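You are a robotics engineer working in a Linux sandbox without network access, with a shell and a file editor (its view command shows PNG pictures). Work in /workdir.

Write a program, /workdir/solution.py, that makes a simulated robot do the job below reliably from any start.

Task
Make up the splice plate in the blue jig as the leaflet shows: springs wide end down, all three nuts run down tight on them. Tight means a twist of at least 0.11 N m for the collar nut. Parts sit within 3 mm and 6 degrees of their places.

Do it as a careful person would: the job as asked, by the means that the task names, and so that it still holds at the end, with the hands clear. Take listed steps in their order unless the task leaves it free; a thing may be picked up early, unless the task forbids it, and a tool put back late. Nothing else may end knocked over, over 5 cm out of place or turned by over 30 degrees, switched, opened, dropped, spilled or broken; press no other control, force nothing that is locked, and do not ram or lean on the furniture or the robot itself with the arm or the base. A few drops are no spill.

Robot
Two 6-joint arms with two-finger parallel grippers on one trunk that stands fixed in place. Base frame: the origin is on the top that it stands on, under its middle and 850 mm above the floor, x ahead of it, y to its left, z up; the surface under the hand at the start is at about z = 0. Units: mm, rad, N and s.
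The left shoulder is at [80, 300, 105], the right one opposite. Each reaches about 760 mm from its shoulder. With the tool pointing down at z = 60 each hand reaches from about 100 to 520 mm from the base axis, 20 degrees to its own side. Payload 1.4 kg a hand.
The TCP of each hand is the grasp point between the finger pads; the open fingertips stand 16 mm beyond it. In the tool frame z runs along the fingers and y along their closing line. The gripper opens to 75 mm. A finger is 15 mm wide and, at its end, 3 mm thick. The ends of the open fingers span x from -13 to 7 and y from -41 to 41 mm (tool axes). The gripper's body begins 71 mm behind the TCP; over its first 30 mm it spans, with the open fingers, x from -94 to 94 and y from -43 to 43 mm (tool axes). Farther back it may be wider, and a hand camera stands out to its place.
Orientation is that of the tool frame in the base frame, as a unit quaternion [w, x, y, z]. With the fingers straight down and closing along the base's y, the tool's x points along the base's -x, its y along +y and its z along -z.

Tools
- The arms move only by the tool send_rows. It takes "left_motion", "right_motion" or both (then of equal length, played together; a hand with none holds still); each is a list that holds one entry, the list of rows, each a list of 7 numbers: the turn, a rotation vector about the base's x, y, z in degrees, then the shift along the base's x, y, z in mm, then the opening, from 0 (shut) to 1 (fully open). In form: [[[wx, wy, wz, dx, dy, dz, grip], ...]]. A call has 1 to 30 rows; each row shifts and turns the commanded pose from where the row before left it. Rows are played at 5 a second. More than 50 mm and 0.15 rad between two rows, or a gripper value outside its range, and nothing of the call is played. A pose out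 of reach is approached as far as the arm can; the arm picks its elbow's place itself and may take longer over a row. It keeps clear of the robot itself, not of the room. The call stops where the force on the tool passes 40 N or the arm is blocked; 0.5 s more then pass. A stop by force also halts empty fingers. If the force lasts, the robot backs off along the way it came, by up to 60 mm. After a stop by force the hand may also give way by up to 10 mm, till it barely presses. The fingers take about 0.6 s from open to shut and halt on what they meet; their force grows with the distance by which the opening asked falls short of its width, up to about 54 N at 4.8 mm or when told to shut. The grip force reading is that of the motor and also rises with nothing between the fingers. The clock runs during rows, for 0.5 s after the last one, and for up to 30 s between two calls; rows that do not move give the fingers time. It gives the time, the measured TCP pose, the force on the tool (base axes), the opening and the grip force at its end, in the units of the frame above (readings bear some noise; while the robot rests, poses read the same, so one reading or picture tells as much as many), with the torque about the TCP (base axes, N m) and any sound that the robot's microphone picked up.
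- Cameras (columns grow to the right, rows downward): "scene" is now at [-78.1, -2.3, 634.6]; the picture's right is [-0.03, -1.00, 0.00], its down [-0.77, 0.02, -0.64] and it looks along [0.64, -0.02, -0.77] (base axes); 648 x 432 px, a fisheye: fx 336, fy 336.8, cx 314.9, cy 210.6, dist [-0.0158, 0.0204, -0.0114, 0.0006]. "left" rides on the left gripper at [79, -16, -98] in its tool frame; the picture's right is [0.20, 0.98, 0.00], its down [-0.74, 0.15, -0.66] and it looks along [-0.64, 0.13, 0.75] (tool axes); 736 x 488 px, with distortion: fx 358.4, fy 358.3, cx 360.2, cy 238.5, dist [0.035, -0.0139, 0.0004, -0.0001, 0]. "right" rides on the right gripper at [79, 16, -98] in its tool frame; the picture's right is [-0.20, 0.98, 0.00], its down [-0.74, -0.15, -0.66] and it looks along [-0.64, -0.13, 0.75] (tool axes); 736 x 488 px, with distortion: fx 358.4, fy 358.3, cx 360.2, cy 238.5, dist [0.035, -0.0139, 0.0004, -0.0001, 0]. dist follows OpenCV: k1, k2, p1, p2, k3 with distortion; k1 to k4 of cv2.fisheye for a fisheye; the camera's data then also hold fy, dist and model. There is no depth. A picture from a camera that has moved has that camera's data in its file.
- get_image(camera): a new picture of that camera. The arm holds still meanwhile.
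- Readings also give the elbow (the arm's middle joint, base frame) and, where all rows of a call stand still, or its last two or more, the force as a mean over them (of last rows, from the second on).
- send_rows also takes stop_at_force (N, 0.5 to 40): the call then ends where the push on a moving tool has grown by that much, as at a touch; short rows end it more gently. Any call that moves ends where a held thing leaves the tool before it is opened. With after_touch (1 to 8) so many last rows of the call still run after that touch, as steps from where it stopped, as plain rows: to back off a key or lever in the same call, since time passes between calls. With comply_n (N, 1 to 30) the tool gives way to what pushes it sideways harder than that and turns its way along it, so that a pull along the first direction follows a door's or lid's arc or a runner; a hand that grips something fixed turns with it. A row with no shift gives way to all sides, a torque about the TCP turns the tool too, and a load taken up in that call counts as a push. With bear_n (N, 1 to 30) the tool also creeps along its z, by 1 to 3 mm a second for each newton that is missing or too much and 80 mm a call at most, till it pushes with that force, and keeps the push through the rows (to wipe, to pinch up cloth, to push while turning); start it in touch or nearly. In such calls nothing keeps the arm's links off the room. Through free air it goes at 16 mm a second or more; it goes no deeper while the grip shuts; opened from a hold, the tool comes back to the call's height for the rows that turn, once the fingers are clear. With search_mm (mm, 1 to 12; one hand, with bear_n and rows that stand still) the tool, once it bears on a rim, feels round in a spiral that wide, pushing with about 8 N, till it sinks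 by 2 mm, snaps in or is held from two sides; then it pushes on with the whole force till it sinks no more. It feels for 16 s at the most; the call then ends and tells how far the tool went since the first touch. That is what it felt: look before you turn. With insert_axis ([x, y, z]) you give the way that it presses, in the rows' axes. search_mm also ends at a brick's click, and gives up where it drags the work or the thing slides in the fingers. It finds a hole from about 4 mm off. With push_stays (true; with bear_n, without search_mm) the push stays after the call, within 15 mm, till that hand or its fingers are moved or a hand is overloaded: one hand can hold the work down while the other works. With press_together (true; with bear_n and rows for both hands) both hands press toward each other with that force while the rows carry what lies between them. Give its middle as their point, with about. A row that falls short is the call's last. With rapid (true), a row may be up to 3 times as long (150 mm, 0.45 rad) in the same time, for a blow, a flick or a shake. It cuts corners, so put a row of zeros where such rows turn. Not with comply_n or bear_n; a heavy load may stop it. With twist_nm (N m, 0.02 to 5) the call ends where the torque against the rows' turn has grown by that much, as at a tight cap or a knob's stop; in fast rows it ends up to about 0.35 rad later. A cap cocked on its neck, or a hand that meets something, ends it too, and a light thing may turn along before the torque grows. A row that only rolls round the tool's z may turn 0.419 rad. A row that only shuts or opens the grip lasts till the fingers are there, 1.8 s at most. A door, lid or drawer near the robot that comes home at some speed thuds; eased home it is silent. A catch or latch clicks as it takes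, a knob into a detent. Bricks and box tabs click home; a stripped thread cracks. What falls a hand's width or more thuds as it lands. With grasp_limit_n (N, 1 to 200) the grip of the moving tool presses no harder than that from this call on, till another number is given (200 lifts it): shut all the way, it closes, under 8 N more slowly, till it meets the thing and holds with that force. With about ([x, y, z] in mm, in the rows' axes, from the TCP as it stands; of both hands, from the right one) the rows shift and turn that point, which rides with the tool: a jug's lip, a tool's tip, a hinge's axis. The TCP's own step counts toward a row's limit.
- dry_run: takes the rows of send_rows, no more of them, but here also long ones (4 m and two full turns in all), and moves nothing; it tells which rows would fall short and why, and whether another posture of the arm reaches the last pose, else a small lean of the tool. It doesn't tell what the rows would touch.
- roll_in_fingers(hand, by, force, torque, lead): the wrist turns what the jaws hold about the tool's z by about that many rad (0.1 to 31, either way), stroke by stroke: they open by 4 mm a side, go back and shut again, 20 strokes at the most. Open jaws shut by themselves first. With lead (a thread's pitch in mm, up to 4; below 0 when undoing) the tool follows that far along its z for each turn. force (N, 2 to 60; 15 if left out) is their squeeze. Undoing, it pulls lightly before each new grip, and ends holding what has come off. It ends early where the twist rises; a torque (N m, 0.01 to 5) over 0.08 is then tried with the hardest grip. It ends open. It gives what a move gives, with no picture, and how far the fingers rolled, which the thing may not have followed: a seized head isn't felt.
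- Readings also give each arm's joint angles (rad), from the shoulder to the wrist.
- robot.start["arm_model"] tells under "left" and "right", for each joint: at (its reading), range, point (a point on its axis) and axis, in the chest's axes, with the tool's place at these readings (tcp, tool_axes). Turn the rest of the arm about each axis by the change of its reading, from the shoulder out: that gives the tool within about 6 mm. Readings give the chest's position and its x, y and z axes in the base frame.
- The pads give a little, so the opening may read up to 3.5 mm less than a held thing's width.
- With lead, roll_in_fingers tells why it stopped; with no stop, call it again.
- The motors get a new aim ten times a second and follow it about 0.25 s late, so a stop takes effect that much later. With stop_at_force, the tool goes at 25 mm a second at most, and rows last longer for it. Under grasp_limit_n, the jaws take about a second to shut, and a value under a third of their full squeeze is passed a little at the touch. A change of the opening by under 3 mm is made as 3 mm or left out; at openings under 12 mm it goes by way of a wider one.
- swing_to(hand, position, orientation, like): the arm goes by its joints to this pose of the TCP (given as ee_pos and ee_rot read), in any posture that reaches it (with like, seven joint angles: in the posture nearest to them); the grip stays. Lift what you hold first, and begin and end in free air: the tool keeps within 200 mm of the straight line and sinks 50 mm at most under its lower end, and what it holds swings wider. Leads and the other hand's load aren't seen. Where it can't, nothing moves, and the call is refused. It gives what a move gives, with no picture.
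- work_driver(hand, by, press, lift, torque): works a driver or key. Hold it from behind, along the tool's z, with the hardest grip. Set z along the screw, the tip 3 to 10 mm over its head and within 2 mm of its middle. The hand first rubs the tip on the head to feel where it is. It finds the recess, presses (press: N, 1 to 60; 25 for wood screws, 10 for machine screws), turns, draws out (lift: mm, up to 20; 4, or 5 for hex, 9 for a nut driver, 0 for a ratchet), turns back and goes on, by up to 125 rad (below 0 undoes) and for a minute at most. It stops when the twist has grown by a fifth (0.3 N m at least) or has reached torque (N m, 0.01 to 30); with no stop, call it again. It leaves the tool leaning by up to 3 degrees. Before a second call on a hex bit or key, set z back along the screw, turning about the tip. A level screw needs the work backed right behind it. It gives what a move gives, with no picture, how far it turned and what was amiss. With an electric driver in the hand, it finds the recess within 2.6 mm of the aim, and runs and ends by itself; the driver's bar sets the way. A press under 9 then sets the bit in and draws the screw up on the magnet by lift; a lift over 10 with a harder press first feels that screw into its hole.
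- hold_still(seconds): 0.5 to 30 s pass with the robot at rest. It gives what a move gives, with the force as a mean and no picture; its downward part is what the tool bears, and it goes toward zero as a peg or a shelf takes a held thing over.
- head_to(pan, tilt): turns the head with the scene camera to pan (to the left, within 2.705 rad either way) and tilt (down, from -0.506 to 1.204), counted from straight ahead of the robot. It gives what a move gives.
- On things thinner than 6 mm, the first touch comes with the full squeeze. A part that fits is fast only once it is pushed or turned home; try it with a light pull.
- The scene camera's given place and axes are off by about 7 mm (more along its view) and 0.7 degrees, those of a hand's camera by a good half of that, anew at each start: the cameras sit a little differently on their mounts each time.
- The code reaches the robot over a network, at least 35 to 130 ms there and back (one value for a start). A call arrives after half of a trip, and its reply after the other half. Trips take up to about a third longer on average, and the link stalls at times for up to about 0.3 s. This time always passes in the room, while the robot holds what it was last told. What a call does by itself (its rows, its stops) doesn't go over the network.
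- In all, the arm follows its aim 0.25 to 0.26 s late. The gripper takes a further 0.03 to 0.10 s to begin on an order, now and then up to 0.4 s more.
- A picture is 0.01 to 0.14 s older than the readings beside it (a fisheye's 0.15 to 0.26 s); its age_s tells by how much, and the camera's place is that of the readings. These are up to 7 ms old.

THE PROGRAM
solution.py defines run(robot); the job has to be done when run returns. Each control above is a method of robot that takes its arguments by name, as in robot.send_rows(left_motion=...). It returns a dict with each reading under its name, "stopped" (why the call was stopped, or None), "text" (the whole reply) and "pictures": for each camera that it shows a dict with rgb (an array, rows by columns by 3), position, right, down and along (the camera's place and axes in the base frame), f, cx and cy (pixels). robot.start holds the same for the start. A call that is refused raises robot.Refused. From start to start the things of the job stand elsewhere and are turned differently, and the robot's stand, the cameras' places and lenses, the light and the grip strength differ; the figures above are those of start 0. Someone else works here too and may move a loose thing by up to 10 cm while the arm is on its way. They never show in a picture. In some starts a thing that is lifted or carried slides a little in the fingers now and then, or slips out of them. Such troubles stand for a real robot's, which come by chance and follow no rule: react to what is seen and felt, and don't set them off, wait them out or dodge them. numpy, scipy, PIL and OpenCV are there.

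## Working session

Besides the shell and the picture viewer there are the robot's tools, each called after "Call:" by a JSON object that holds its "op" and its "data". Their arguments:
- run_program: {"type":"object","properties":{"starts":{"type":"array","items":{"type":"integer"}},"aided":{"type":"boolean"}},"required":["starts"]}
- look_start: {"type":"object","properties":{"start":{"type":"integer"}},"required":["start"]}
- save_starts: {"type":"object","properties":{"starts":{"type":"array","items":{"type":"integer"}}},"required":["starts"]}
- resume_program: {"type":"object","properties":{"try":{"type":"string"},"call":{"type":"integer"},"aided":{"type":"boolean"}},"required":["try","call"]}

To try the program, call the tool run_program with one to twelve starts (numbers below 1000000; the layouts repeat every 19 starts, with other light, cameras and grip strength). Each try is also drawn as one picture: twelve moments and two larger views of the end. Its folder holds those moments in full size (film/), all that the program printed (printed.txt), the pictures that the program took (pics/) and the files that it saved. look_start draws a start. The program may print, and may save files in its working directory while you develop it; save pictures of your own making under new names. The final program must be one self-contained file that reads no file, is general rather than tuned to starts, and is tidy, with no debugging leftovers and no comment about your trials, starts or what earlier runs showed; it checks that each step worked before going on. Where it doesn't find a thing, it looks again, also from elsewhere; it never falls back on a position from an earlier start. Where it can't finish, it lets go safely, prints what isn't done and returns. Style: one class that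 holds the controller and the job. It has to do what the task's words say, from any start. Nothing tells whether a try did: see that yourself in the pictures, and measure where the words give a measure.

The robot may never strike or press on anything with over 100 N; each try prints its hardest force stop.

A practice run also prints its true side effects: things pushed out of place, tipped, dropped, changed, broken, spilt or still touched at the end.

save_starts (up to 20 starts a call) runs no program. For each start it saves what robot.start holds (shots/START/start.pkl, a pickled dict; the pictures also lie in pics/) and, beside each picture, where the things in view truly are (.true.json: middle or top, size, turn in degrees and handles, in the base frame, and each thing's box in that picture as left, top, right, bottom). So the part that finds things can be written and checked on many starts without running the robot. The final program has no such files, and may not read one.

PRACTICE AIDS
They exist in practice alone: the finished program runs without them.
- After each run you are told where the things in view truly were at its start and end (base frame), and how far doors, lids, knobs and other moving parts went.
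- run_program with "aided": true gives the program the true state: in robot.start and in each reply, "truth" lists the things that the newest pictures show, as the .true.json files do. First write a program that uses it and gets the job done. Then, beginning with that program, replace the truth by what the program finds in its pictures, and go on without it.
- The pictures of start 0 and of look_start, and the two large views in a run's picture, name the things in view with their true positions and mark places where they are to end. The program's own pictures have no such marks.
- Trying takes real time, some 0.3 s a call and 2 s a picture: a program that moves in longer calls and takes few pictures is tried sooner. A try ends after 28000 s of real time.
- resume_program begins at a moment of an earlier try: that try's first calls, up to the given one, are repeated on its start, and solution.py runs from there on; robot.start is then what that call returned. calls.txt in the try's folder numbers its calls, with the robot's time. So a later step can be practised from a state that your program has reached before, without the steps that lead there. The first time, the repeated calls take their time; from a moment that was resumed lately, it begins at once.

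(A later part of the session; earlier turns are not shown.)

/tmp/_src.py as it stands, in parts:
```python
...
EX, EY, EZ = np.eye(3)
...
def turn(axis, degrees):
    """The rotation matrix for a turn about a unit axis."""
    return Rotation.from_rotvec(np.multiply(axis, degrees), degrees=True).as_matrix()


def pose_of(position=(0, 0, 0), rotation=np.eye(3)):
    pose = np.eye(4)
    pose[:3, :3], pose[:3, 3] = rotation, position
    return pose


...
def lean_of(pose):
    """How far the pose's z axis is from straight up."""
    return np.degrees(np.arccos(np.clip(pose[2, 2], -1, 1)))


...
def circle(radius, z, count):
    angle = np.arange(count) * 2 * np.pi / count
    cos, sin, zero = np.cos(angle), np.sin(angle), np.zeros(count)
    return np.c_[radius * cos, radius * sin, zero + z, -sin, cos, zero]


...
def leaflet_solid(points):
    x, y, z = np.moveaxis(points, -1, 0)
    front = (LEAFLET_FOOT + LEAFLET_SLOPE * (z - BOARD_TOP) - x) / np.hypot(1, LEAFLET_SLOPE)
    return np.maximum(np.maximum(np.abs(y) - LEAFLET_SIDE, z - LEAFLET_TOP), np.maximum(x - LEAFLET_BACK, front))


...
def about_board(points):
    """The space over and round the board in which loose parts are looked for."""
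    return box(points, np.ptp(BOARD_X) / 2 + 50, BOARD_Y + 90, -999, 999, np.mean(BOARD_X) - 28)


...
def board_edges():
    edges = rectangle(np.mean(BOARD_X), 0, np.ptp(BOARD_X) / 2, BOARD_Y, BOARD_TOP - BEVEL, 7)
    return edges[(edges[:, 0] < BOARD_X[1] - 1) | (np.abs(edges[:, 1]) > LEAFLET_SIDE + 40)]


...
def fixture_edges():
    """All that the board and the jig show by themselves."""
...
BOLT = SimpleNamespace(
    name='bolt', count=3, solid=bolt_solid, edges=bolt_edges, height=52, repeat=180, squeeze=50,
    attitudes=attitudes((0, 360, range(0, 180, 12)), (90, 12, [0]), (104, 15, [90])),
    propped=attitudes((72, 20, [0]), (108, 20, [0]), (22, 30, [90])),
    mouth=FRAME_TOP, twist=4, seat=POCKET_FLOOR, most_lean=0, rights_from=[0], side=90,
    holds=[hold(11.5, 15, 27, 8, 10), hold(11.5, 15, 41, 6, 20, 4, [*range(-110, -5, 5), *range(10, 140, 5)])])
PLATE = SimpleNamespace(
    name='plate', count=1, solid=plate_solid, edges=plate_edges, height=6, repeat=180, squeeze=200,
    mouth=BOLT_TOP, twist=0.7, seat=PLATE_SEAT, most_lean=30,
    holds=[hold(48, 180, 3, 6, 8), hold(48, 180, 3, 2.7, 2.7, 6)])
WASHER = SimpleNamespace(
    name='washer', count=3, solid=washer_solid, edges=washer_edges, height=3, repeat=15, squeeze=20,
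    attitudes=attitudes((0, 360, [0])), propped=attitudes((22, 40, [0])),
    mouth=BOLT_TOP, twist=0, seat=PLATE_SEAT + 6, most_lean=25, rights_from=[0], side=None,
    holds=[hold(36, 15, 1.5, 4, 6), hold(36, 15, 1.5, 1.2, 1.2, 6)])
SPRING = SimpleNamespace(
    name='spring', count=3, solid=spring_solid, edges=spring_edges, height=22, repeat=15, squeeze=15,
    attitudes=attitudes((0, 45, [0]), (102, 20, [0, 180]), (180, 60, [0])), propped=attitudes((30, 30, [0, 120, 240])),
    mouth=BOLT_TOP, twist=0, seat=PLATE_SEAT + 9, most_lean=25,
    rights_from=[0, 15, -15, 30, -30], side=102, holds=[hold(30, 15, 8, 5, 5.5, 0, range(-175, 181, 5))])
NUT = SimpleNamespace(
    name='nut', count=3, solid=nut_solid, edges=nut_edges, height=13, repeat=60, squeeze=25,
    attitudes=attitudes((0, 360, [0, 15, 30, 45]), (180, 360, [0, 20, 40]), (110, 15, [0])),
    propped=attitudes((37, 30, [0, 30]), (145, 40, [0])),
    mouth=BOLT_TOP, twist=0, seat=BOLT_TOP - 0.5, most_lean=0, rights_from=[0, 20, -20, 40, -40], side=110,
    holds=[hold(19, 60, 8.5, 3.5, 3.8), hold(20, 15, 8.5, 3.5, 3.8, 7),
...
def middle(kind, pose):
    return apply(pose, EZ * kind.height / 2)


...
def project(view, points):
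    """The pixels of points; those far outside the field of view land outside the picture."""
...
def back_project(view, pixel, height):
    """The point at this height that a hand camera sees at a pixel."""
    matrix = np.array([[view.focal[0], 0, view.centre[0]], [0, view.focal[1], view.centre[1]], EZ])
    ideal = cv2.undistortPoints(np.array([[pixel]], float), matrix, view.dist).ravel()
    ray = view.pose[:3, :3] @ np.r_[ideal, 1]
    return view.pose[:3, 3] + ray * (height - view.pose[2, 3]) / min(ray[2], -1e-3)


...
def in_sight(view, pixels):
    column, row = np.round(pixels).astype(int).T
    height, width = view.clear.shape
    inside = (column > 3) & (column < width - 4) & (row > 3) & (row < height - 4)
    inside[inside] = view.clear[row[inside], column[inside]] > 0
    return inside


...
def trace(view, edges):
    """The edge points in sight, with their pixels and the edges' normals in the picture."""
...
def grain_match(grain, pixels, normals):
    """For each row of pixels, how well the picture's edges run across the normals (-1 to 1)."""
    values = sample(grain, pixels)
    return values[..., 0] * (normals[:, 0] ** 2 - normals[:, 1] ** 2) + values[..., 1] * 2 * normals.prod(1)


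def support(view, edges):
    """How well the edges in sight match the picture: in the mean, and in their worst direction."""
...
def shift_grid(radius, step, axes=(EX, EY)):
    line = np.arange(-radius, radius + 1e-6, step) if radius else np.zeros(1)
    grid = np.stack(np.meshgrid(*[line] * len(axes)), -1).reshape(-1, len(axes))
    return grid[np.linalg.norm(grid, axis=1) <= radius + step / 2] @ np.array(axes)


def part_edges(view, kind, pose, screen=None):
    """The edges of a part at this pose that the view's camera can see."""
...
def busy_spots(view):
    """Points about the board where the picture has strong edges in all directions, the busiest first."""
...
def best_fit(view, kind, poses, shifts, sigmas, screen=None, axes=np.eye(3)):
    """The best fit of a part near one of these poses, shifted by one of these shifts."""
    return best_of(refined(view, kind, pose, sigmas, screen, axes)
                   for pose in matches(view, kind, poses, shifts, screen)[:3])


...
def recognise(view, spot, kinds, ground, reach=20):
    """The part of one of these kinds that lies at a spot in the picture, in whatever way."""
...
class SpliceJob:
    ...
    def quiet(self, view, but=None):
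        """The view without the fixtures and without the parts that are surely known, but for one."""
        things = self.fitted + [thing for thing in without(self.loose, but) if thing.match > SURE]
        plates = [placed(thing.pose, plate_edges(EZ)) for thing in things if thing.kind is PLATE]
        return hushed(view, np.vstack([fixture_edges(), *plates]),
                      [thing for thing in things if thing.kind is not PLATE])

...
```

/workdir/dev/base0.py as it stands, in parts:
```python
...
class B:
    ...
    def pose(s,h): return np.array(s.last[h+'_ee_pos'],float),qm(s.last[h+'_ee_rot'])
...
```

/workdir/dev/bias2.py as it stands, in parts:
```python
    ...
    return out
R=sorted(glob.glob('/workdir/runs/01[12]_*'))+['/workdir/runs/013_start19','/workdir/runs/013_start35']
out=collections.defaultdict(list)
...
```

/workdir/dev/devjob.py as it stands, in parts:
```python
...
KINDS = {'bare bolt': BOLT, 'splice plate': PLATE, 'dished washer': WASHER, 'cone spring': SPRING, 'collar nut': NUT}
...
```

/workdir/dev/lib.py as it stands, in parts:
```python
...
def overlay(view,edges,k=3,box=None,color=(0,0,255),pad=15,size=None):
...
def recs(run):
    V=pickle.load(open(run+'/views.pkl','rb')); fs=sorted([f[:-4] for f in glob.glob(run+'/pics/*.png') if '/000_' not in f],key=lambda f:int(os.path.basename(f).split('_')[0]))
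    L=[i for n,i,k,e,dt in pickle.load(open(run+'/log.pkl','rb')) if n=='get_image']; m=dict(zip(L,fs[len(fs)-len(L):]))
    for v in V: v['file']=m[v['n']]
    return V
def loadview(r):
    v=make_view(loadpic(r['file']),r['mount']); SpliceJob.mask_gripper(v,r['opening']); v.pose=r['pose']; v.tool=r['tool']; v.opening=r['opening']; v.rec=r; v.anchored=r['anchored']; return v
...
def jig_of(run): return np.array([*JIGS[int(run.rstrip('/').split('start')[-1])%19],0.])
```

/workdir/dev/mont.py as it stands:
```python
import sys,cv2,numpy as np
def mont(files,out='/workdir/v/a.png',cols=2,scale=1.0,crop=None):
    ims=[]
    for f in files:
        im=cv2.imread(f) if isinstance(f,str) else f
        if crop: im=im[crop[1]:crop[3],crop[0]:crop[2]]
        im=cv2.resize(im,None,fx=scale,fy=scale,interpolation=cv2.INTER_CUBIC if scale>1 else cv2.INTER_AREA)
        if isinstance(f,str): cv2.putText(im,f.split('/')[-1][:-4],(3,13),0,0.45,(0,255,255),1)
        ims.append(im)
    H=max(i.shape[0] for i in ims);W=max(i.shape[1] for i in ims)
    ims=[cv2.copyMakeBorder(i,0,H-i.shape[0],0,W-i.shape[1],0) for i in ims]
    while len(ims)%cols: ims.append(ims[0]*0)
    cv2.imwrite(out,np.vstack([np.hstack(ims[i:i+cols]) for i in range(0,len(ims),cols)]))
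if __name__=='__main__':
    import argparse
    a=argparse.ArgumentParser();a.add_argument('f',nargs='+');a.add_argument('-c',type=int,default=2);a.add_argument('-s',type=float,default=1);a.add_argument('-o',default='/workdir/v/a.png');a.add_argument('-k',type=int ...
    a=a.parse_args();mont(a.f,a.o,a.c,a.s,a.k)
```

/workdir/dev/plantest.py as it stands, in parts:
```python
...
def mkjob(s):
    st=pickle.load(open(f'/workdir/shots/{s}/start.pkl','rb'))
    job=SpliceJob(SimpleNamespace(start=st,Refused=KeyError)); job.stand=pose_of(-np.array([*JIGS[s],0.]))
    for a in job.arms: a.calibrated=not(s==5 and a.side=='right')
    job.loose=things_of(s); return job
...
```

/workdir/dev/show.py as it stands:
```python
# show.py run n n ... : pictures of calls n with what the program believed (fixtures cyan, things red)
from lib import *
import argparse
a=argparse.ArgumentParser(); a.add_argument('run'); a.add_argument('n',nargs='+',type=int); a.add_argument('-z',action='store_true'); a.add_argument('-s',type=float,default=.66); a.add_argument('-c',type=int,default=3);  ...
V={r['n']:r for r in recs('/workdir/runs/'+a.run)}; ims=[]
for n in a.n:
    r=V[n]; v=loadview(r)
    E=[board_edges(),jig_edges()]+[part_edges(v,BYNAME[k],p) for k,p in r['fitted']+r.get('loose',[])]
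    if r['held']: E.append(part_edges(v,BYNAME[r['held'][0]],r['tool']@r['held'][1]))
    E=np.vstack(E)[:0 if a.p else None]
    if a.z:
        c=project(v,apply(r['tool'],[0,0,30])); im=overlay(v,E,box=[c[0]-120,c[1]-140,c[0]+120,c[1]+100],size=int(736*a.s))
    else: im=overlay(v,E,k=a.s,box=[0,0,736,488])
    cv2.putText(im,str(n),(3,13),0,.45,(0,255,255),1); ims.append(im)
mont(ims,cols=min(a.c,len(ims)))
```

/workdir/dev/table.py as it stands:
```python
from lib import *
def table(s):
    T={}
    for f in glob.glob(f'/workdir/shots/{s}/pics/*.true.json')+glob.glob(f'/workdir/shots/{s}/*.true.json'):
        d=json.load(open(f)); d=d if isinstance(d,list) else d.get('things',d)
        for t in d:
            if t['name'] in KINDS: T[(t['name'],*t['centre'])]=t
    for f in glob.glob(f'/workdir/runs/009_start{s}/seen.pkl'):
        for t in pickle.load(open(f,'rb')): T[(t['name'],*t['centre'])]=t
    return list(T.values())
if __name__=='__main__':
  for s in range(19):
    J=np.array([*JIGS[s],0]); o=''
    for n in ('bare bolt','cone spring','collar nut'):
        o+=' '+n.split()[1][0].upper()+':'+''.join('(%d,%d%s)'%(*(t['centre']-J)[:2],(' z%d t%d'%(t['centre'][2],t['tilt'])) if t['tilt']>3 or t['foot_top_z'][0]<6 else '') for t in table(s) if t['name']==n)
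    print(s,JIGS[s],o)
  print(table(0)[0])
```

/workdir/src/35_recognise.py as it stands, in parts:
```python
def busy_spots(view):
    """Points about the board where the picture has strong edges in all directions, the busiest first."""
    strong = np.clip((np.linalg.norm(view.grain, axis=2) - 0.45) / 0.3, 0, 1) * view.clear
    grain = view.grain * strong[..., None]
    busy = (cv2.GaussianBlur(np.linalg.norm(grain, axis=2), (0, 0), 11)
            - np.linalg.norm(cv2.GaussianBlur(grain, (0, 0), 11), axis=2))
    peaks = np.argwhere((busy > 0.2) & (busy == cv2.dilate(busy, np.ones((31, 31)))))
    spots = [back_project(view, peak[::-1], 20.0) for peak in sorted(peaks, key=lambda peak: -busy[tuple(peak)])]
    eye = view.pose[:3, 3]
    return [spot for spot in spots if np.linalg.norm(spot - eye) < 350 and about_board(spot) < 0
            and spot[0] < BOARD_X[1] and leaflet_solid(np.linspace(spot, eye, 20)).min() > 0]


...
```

```bash
cd /workdir/dev; export OMP_NUM_THREADS=1 OPENBLAS_NUM_THREADS=1
python - <<'EOF'
from lib import *
for run in ('013_start27','013_start24','009_start1'):
    print(run,[(r['n'],r['tag'][:4],r['side'][0],r['anchored'],r['pose'][:3,3].round().astype(int).tolist()) for r in recs('/workdir/runs/'+run)[:17]])
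EOF
python show.py 013_start27 25 27 29 31 34 36 38 40 42 -s .55
```

```text
013_start27 [(10, 'cali', 'l', np.True_, [-136, 133, 252]), (12, 'cali', 'l', np.True_, [-72, 34, 237]), (14, 'cali', 'l', np.True_, [-14, 165, 239]), (18, 'cali', 'r', np.True_, [-74, -147, 252]), (20, 'cali', 'r', np.True_, [48, -196, 218]), (22, 'cali', 'r', np.True_, [-122, -67, 222]), (24, 'insp', 'r', np.True_, [-111, -77, 184]), (27, 'insp', 'l', False, [-129, 210, 246]), (29, 'insp', 'l', False, [6, 326, 247]), (31, 'insp', 'l', False, [63, 269, 248]), (33, 'insp', 'l', np.True_, [-74, 79, 247]), (35, 'insp', 'l', np.True_, [-114, -6, 247]), (37, 'insp', 'l', False, [-102, -132, 183]), (41, 'insp', 'r', np.True_, [-39, -299, 248]), (43, 'insp', 'r', False, [-28, -389, 246]), (45, 'insp', 'r', False, [55, -341, 247]), (49, 'appr', 'l', False, [110, 393, 190])]
013_start24 [(16, 'cali', 'l', np.True_, [-98, -141, 255]), (18, 'cali', 'l', np.True_, [16, -167, 239]), (20, 'cali', 'l', np.True_, [-86, -55, 238]), (24, 'cali', 'r', np.True_, [-31, -374, 112]), (27, 'insp', 'l', np.True_, [-85, -9, 249]), (29, 'insp', 'l', False, [-73, 101, 184]), (31, 'insp', 'l', False, [17, 222, 145]), (33, 'insp', 'l', False, [-24, 226, 143]), (35, 'insp', 'l', np.True_, [-51, -104, 246]), (37, 'insp', 'l', np.True_, [-164, -203, 248]), (39, 'insp', 'l', np.False_, [-155, -269, 248]), (41, 'insp', 'l', np.False_, [-45, -250, 247]), (44, 'appr', 'l', False, [-98, 194, 132]), (46, 'take', 'l', False, [-99, 205, 125]), (58, 'lay_', 'l', False, [-92, 228, 114]), (60, 'lay_', 'l', np.False_, [-89, -130, 95]), (73, 'appr', 'l', np.True_, [-43, -154, 195])]
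009_start1 [(10, 'cal', 'l', (np.float64(0.7354974205467668), 0.9216061185468452), [-126, 112, 262]), (12, 'cal', 'l', (np.float64(0.8142184325827758), 0.5500945179584121), [-70, 28, 244]), (14, 'cal', 'l', (np.float64(0.8325927869106782), 0.9919517102615694), [-19, 168, 238]), (18, 'cal', 'r', (np.float64(0.8675009035080203), 0.8410351201478743), [-96, -160, 261]), (20, 'cal', 'r', (np.float64(0.8801201532550283), 0.9446494464944649), [39, -201, 221]), (22, 'cal', 'r', (np.float64(0.8191362065237427), 0.8056603773584906), [-119, -55, 222]), (25, 'surv', 'l', (np.float64(0.7145506462342266), 0.8247232472324724), [-204, 171, 251]), (27, 'surv', 'l', (0.0, 0.0), [-106, 286, 273]), (29, 'surv', 'l', (0.0, 0.0), [-37, 281, 253]), (31, 'surv', 'l', (0.0, 0.0), [84, 302, 252]), (33, 'surv', 'l', (np.float64(0.790050940088795), 0.6584905660377358), [-68, 71, 248]), (36, 'surv', 'r', (np.float64(0.8149923278471013), 0.9630996309963099), [-154, -260, 254]), (38, 'surv', 'r', (np.float64(0.4448153138160271), 0.2513863216266174), [-205, -376, 252]), (40, 'surv', 'r', (0.0, 0.0), [-72, -353, 251]), (42, 'surv', 'r', (0.0, 0.0), [63, -367, 251]), (44, ('close', {'name': 'cone spring', 'centre': [395.0, -339.0, 17.0], 'size': [33.0, 31.0, 22.0], 'yaw': 67.0, 'tilt': 27, 'foot_top_z': [-2.0, 36.0]}), 'r', (0.0, 0.0), [75, -374, 201]), (46, ('close', {'name': 'cone spring', 'centre': [395.0, -339.0, 17.0], 'size': [33.0, 31.0, 22.0], 'yaw': 67.0, 'tilt': 27, 'foot_top_z': [-2.0, 36.0]}), 'r', (0.0, 0.0), [48, -472, 201])]Traceback (most recent call last):
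  File "/workdir/dev/show.py", line 7, in <module>
    r=V[n]; v=loadview(r)
      ~^^^
KeyError: 25
```

```bash
cd /workdir/dev; export OMP_NUM_THREADS=1 OPENBLAS_NUM_THREADS=1
python show.py 013_start27 24 27 29 35 37 41 43 45 49 -s .6
```

```text
(no output)
```

View /workdir/v/a.png

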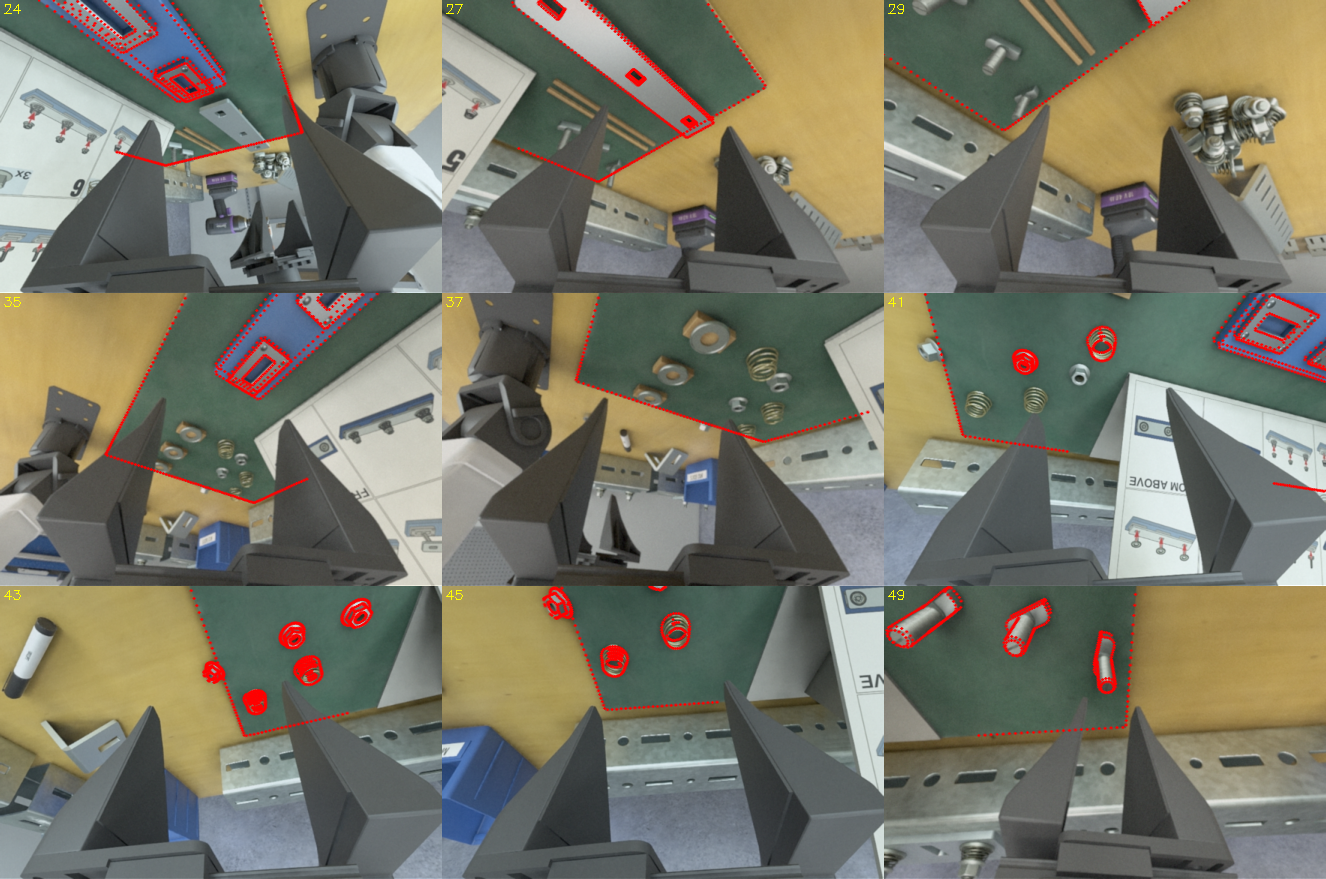

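```bash
cd /workdir/dev; export OMP_NUM_THREADS=1 OPENBLAS_NUM_THREADS=1
cat > dbg.py <<'EOF'
# dbg.py run n.. : busy spots of views, what they are recognised as, and pictures of the hushed grain
from plantest import *
run='/workdir/runs/'+sys.argv[1]; s=int(run.split('start')[-1])%19; job=mkjob(s); job.loose=[]; J=jig_of(run); ims=[]
V={r['n']:r for r in recs(run)}
for n in map(int,sys.argv[2:]):
    v=loadview(V[n]); q=job.quiet(v); im=overlay(v,fixture_edges(),k=1,box=[0,0,736,488]); print('view',n,v.pose[:3,3].round())
    for spot in busy_spots(q):
        t0=time.process_time(); th=recognise(q,spot,[BOLT,WASHER,SPRING,NUT],job.ground); cv2.circle(im,tuple(project(v,spot).astype(int)),6,(0,255,255),1)
        T=min([t for t in V[n]['truth'] if t['name'] in KINDS],key=lambda t:np.linalg.norm(t['centre']-J-spot))
        print('  ',spot.round(),'d %.0f'%np.linalg.norm(spot-v.pose[:3,3]),th.kind and (th.kind.name,round(th.match,2),middle(th.kind,th.pose).round(),round(lean_of(th.pose))),'|',T['name'],T['centre']-J,T['tilt'],'%.1fs'%(time.process_time()-t0))
        if th.kind:
            for p in project(v,part_edges(v,th.kind,th.pose)[:,:3]): cv2.circle(im,tuple(p.astype(int)),0,(255,255,0),-1)
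    ims+=[im,cv2.cvtColor((np.linalg.norm(q.grain,axis=2)*255).clip(0,255).astype(np.uint8),cv2.COLOR_GRAY2BGR)]
mont(ims,cols=2)
EOF
python dbg.py 013_start27 37
```

```text
view 37 [-102. -132.  183.]
   [ 114. -332.   20.] d 336 ('nut', np.float64(0.59), array([ 119., -334.,   18.]), 0) | collar nut [ 118. -333.   19.] 0 1.3s
   [  85. -252.   20.] d 276 ('spring', np.float64(0.68), array([  71., -256.,   23.]), 0) | cone spring [  70. -255.   23.] 0 1.3s
   [  73. -268.   20.] d 275 ('spring', np.float64(0.68), array([  71., -256.,   23.]), 0) | cone spring [  70. -255.   23.] 0 1.3s
```

View /workdir/v/a.png

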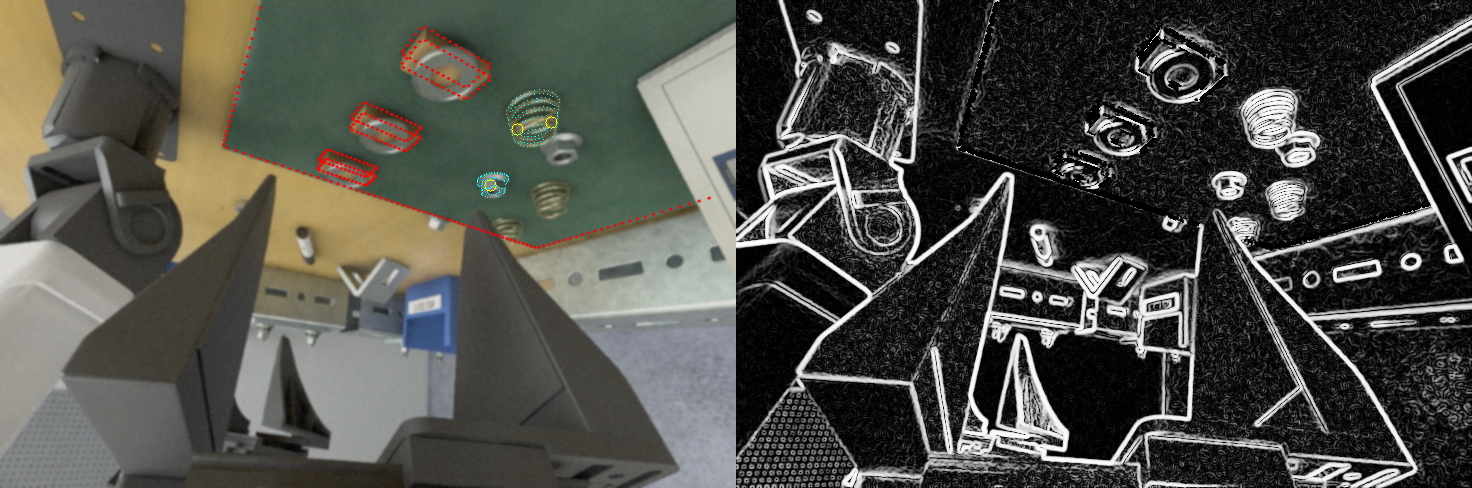

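```bash
cd /workdir/dev; export OMP_NUM_THREADS=1 OPENBLAS_NUM_THREADS=1
cat > busy.py <<'EOF'
from plantest import *
from multiprocessing import Pool
CF=[(11,.45),(15,.45),(15,.3),(19,.3)]
def work(run):
    s=int(run.split('start')[-1])%19; job=mkjob(s); J=jig_of(run); out=[]; fp=[]
    plate=[t for t in job.loose if t.kind is PLATE]; job.loose=plate
    for r in recs(run):
        if r['tag'] in('approach','take'): break
        if r['tag'] not in('survey','inspect_point'): continue
        v=loadview(r); q=job.quiet(v); eye=v.pose[:3,3]
        T=[t for t in r['truth'] if t['name'] in KINDS and t['name']!='splice plate']; C=np.array([t['centre']-J for t in T]).reshape(-1,3)
        P=project(v,C); ok=np.all([in_sight(v,project(v,C+sh)) for sh in shift_grid(12,12)],0)&(np.linalg.norm(C-eye,axis=1)<330)
        vals=[]; f=[]
        for sg,lo in CF:
            strong=np.clip((np.linalg.norm(q.grain,axis=2)-lo)/.3,0,1)*v.clear; g=q.grain*strong[...,None]
            busy=cv2.GaussianBlur(np.linalg.norm(g,axis=2),(0,0),sg)-np.linalg.norm(cv2.GaussianBlur(g,(0,0),sg),axis=2)
            pk=np.argwhere((busy>.04)&(busy==cv2.dilate(busy,np.ones((31,31))))); S=np.array([back_project(v,p[::-1],20.) for p in pk]); b=busy[tuple(pk.T)]
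            keep=np.array([np.linalg.norm(x-eye)<350 and about_board(x)<0 and x[0]<290 and leaflet_solid(np.linspace(x,eye,20)).min()>0 for x in S]); S,b,pk=S[keep],b[keep],pk[keep]
            D=np.linalg.norm(pk[:,None,::-1]-P[None],axis=2)*np.linalg.norm(C-eye,axis=1)/358
            vals.append([b[D[:,i]<20].max(initial=0) for i in range(len(T))]); f.append(b[D.min(1,initial=99)>35])
        out+=[(T[i]['name'],np.array(vals)[:,i]) for i in range(len(T)) if ok[i]]; fp.append(f)
    return out,fp
cv2.setNumThreads(1)
R=Pool(2).map(work,[r for a in ('009','013') for r in sorted(glob.glob(f'/workdir/runs/{a}*')) if os.path.exists(r+'/views.pkl')],1)
O=sum([r[0] for r in R],[]); F=sum([r[1] for r in R],[])
for k in KINDS:
    A=np.array([v for n,v in O if n==k])
    if len(A): print(k,len(A),'min',A.min(0),'5%',np.percentile(A,5,axis=0),'25%',np.percentile(A,25,axis=0))
for th in (.06,.08,.1,.12,.15,.2): print(th,'false/view',[round(np.mean([(f[i]>th).sum() for f in F]),2) for i in range(len(CF))])
EOF
python busy.py
```

```text
bare bolt 54 min [0. 0. 0. 0.] 5% [0. 0. 0. 0.] 25% [0.31 0.26 0.26 0.24]
dished washer 41 min [0.08 0.   0.   0.  ] 5% [0.16 0.13 0.17 0.  ] 25% [0.28 0.23 0.27 0.22]
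cone spring 60 min [0. 0. 0. 0.] 5% [0.27 0.23 0.27 0.24] 25% [0.41 0.33 0.36 0.3 ]
collar nut 46 min [0. 0. 0. 0.] 5% [0.24 0.18 0.22 0.04] 25% [0.41 0.31 0.34 0.25]
0.06 false/view [np.float64(1.85), np.float64(1.23), np.float64(1.94), np.float64(1.6)]
0.08 false/view [np.float64(1.28), np.float64(0.88), np.float64(1.31), np.float64(0.94)]
0.1 false/view [np.float64(0.9), np.float64(0.53), np.float64(0.87), np.float64(0.69)]
0.12 false/view [np.float64(0.71), np.float64(0.41), np.float64(0.62), np.float64(0.5)]
0.15 false/view [np.float64(0.48), np.float64(0.2), np.float64(0.38), np.float64(0.21)]
0.2 false/view [np.float64(0.22), np.float64(0.1), np.float64(0.17), np.float64(0.08)]
```

```bash
cd /workdir/dev; export OMP_NUM_THREADS=1 OPENBLAS_NUM_THREADS=1
sed -i 's/(busy > 0.2)/(busy > 0.1)/' ../src/35_recognise.py
python dbg.py 013_start24 31 33
```

```text
view 31 [ 17. 222. 145.]
   [213. 364.  20.] d 273 ('bolt', np.float64(0.41), array([207., 359.,  24.]), 105) | bare bolt [161. 327.  38.] 0 1.3s
   [ -5. 407.  20.] d 224 ('bolt', np.float64(0.42), array([ 20., 368.,  25.]), 104) | bare bolt [-57. 337.  38.] 0 2.3s
   [  6. 409.  20.] d 225 ('bolt', np.float64(0.38), array([ 20., 382.,  24.]), 104) | bare bolt [-57. 337.  38.] 0 1.9s
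   [ 23. 427.  20.] d 240 ('bolt', np.float64(0.37), array([ 31., 378.,  43.]), 25) | bare bolt [-57. 337.  38.] 0 2.0s
view 33 [-24. 226. 143.]
   [168. 332.  20.] d 252 ('bolt', np.float64(0.43), array([199., 346.,  25.]), 102) | bare bolt [161. 327.  38.] 0 1.0s
   [255. 376.  20.] d 340 ('bolt', np.float64(0.36), array([183., 338.,  38.]), 0) | bare bolt [161. 327.  38.] 0 2.3s
   [  7. 400.  20.] d 215 ('nut', np.float64(0.19), array([ 21., 375.,  22.]), 113) | bare bolt [-57. 337.  38.] 0 1.4s
   [260. 210.  20.] d 310 ('washer', np.float64(0.46), array([305., 220.,   8.]), 23) | bare bolt [161. 327.  38.] 0 2.4s
```

View /workdir/v/a.png

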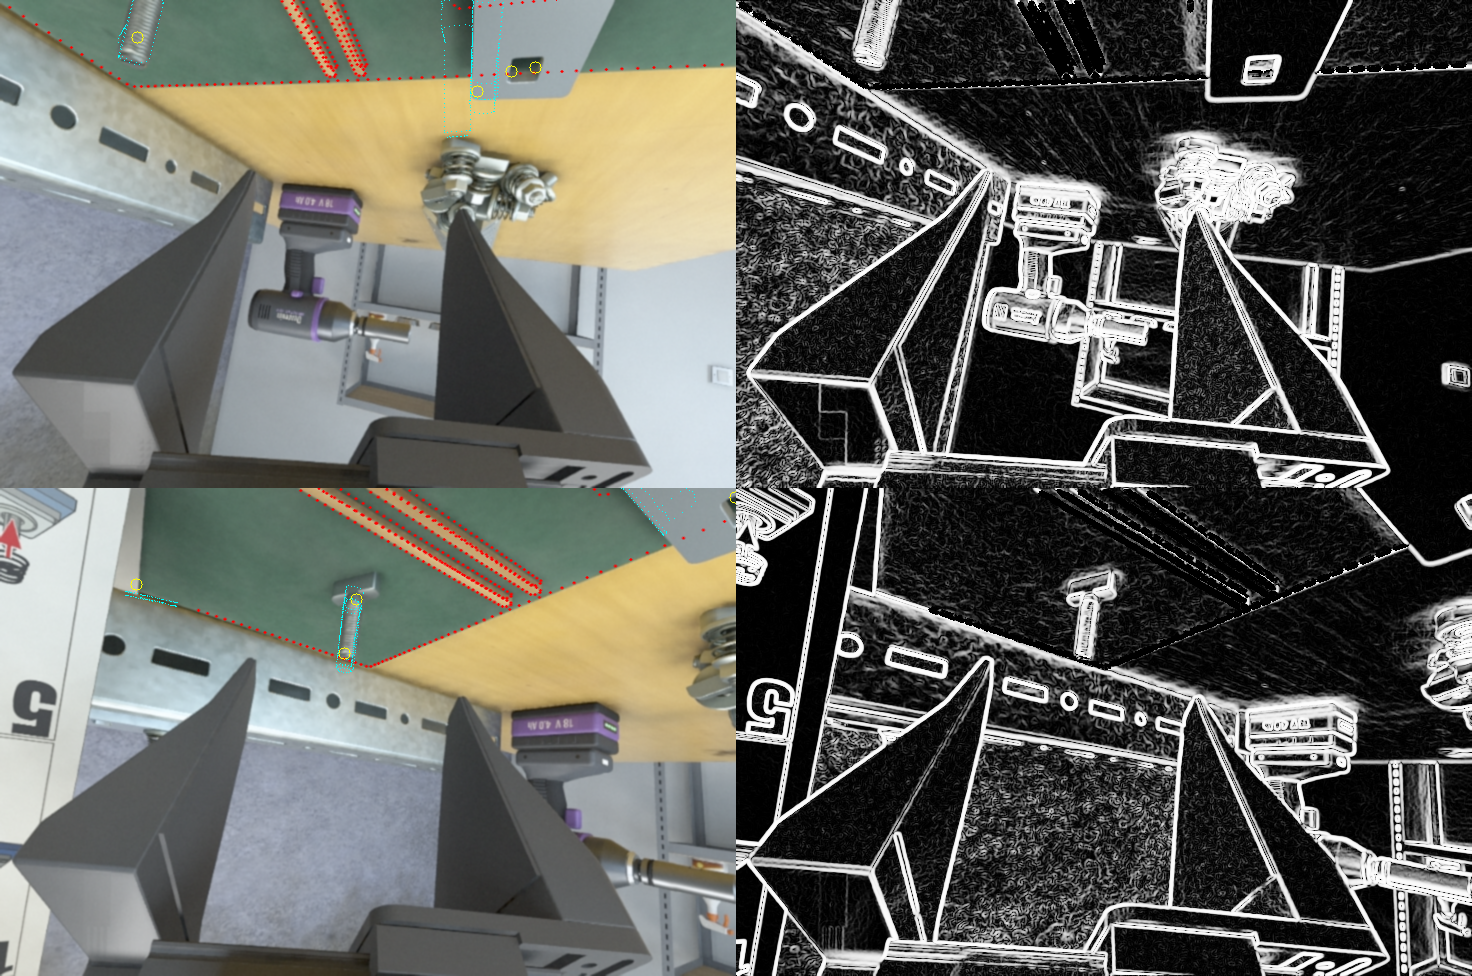

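```bash
cd /workdir/dev; export OMP_NUM_THREADS=1 OPENBLAS_NUM_THREADS=1
cat > t.py <<'EOF'
from plantest import *
ims=[]
for run,n in (('013_start24',33),('013_start24',29),('013_start30',27),('013_start30',31),('013_start19',25),('013_start19',27),('013_start19',46),('013_start37',27)):
    run='/workdir/runs/'+run; s=int(run.split('start')[-1])%19; job=mkjob(s); job.loose=[]; J=jig_of(run)
    V={r['n']:r for r in recs(run)}
    if n not in V: print(run,list(V)[:14]); continue
    v=loadview(V[n]); q=job.quiet(v)
    for t in V[n]['truth']:
        if t['name']=='bare bolt' and t['tilt']==0 and in_sight(v,project(v,[t['centre']-J]))[0] and np.linalg.norm(t['centre']-J-v.pose[:3,3])<330:
            p=pose_of(t['centre']-J-[0,0,26],turn(EZ,t['yaw'])); th=best_fit(q,BOLT,[p],shift_grid(12,1),(3,3,.8,.5,.5,15))
            if not th.kind: continue
            E=part_edges(v,BOLT,th.pose); print(run[-11:],n,t['centre']-J,(th.pose[:3,3]-p[:3,3]).round(1),support(q,E).round(2))
            sh,px,nm=trace(q,E); m=grain_match(q.grain,px[None],nm)[0]
            c=(px.min(0)+px.max(0))/2; r=np.ptp(px,axis=0).max()/2+8; b=[*(c-r),*(c+r)]; im=overlay(v,E[:0],box=b,size=300); k=300/(2*r)
            for p_,mm in zip(px,m): cv2.circle(im,tuple(((p_-b[:2])*k).astype(int)),1,(0,255,0) if mm>.5 else (0,255,255) if mm>.1 else (0,0,255),-1)
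            ims.append(im[:300,:300])
mont(ims[:15],cols=5)
EOF
python t.py
```

```text
013_start24 33 [161. 327.  38.] [2.4 1.2 0.1] [0.46 0.34]
013_start24 29 [-57. 337.  38.] [-0.2  1.9 -0. ] [0.55 0.44]
013_start30 31 [192. 285.  38.] [ 1.6 -0.1 -0. ] [0.5  0.33]
013_start19 25 [-56. 230.  38.] [1.2 1.1 0. ] [0.54 0.43]
013_start19 25 [-74. 314.  38.] [0.7 2.6 0. ] [0.44 0.28]
013_start19 25 [-70. 112.  38.] [ 1.2 -0.1  0. ] [0.63 0.58]
013_start19 27 [-74. 314.  38.] [-0.3  1.2 -0. ] [0.68 0.56]
013_start19 46 [-56. 230.  38.] [ 0.7 -0.3 -0. ] [0.62 0.57]
013_start19 46 [-74. 314.  38.] [ 0.2  0.7 -0. ] [0.63 0.36]
013_start37 27 [144. 235.  38.] [ 1.  0. -0.] [0.59 0.4 ]
```

View /workdir/v/a.png

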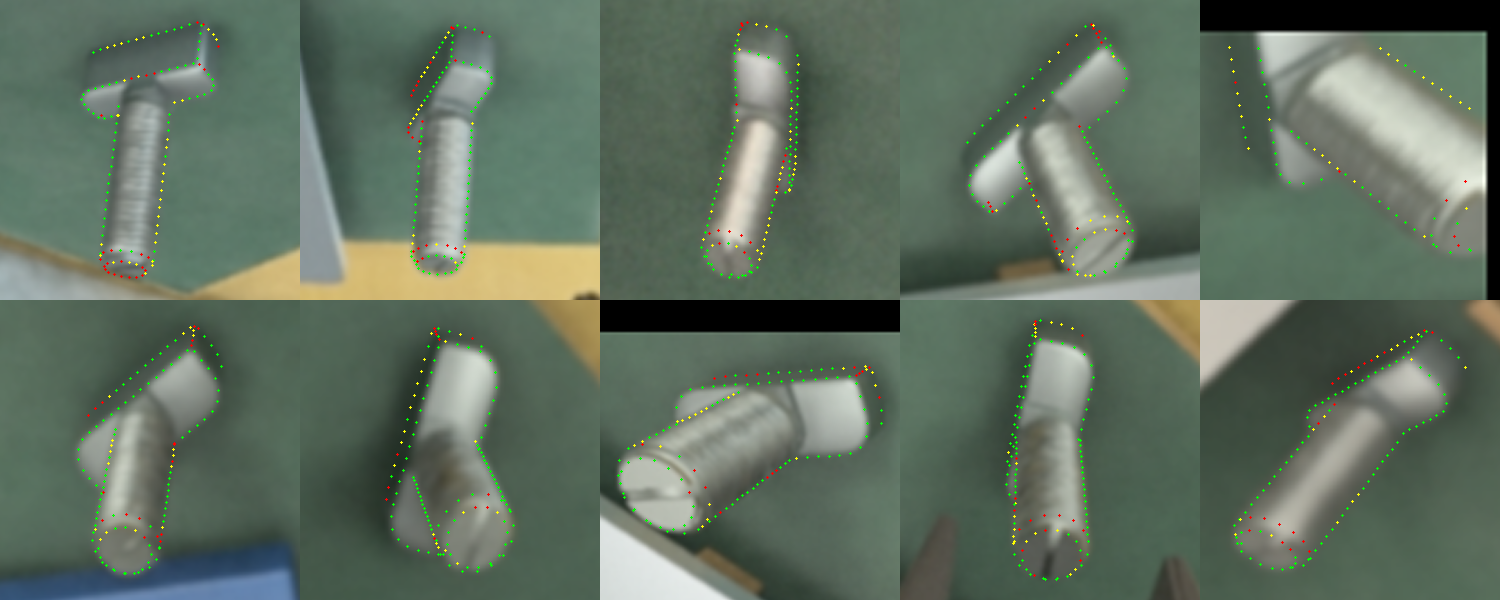

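```bash
cd /workdir/dev; export OMP_NUM_THREADS=1 OPENBLAS_NUM_THREADS=1
cat > rec.py <<'EOF'
# rec.py [variant] : recognise at every true part in the recorded views; counts the wrong answers
import plantest,lib
from plantest import *
from multiprocessing import Pool
if len(sys.argv)>1: exec(sys.argv[1],vars(lib))
def work(run):
    s=int(run.split('start')[-1])%19; job=mkjob(s); J=jig_of(run); out=[]; rng=np.random.default_rng(1)
    job.loose=[t for t in job.loose if t.kind is PLATE]
    for r in recs(run):
        if r['held'] or r['fitted']: break
        if r['tag'] in('cal','calibrate'): continue
        v=loadview(r); q=job.quiet(v); eye=v.pose[:3,3]
        for t in r['truth']:
            if t['name'] not in KINDS or t['name']=='splice plate': continue
            c=t['centre']-J; k=KINDS[t['name']]; d=np.linalg.norm(c-eye)
            if d>310 or not in_sight(v,project(v,c+shift_grid(14,14,(EX,EY,EZ)))).all() or leaflet_solid(np.linspace(c,eye,30)).min()<15: continue
            if t['tilt']<3 and k is not BOLT and rng.random()<.6: continue
            spot=eye+(c-eye)*(20-eye[2])/(c[2]-eye[2])+np.r_[rng.normal(0,5,2),0]
            th=recognise(q,spot,[BOLT,WASHER,SPRING,NUT],job.ground)
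            ok=th.kind is k and np.linalg.norm(middle(k,th.pose)-c)<8 and abs(lean_of(th.pose)-t['tilt'])<12
            out.append((k.name+('' if t['tilt']<3 else '*'),ok,th.match,f"{run[-11:]} {r['n']} d{d:.0f} {k.name} {c} t{t['tilt']} -> "+(f"{th.kind.name} {th.match:.2f} {middle(th.kind,th.pose).round()} t{lean_of(th.pose):.0f}" if th.kind else '-')))
    return out
cv2.setNumThreads(1)
O=sum(Pool(2).map(work,[r for a in ('009','013') for r in sorted(glob.glob(f'/workdir/runs/{a}*')) if os.path.exists(r+'/views.pkl')],1),[])
for k in sorted({o[0] for o in O}):
    A=[o for o in O if o[0]==k]; m=[o[2] for o in A if o[1]]; print(k,len(m),'/',len(A),'match 10/50%',np.percentile(m,[10,50]).round(2) if m else '')
for o in O:
    if not o[1]: print('  ',o[3])
EOF
time python rec.py
```

```text
bolt 63 / 67 match 10/50% [0.43 0.54]
bolt* 9 / 9 match 10/50% [0.44 0.53]
nut 28 / 28 match 10/50% [0.69 0.76]
nut* 3 / 4 match 10/50% [0.5  0.66]
spring 34 / 35 match 10/50% [0.71 0.83]
spring* 5 / 8 match 10/50% [0.45 0.51]
washer 31 / 31 match 10/50% [0.57 0.7 ]
   /009_start1 44 d199 spring [ 115. -439.   17.] t27 -> spring 0.46 [ 111. -440.   14.] t103
   /009_start1 46 d199 spring [ 115. -439.   17.] t27 -> nut 0.52 [ 113. -440.    6.] t178
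   /009_start1 61 d204 bolt [177. 260.  38.] t0 -> bolt 0.45 [210. 239.  24.] t105
   /009_start1 63 d198 bolt [177. 260.  38.] t0 -> bolt 0.41 [209. 238.  24.] t103
   /009_start1 65 d305 bolt [177. 260.  38.] t0 -> bolt 0.41 [195. 254.  25.] t103
   009_start18 44 d200 spring [  74. -438.   17.] t29 -> spring 0.44 [  77. -446.   13.] t103
   /009_start5 46 d297 spring [  70. -320.   23.] t0 -> spring 0.65 [  76. -327.   23.] t0
   013_start20 55 d161 bolt [177. 260.  38.] t0 -> bolt 0.49 [178. 252.  38.] t0
   013_start37 44 d303 nut [ 219. -460.    7.] t180 -> nut 0.59 [ 225. -463.   11.] t107
real	2m31.253s
user	4m32.278s
sys	0m0.799s
```

```bash
cd /workdir/dev; export OMP_NUM_THREADS=1 OPENBLAS_NUM_THREADS=1
cat > t.py <<'EOF'
from plantest import *
ims=[]
for run,n,c in (('009_start1',44,(115,-439,17)),('009_start1',46,(115,-439,17)),('009_start18',44,(74,-438,17)),('009_start18',46,(74,-438,17)),('013_start35',42,(100,-439,17)),('009_start1',61,(177,260,38)),('009_start1',63,(177,260,38)),('013_start20',55,(177,260,38))):
    run='/workdir/runs/'+run; s=int(run.split('start')[-1])%19; job=mkjob(s); job.loose=[]; J=jig_of(run)
    V={r['n']:r for r in recs(run)}
    if n not in V: print(run,list(V)[:18]); continue
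    v=loadview(V[n]); q=job.quiet(v); p=project(v,c); r=60; b=[*(p-r),*(p+r)]
    ims.append(overlay(v,board_edges()[:0],box=b,size=300)[:300,:300]); v.log=np.log(np.repeat(np.linalg.norm(q.grain,axis=2)[...,None],3,2)*255+25); ims.append(overlay(v,board_edges(),box=b,size=300)[:300,:300])
mont(ims,cols=4)
EOF
python t.py
```

```text
(no output)
```

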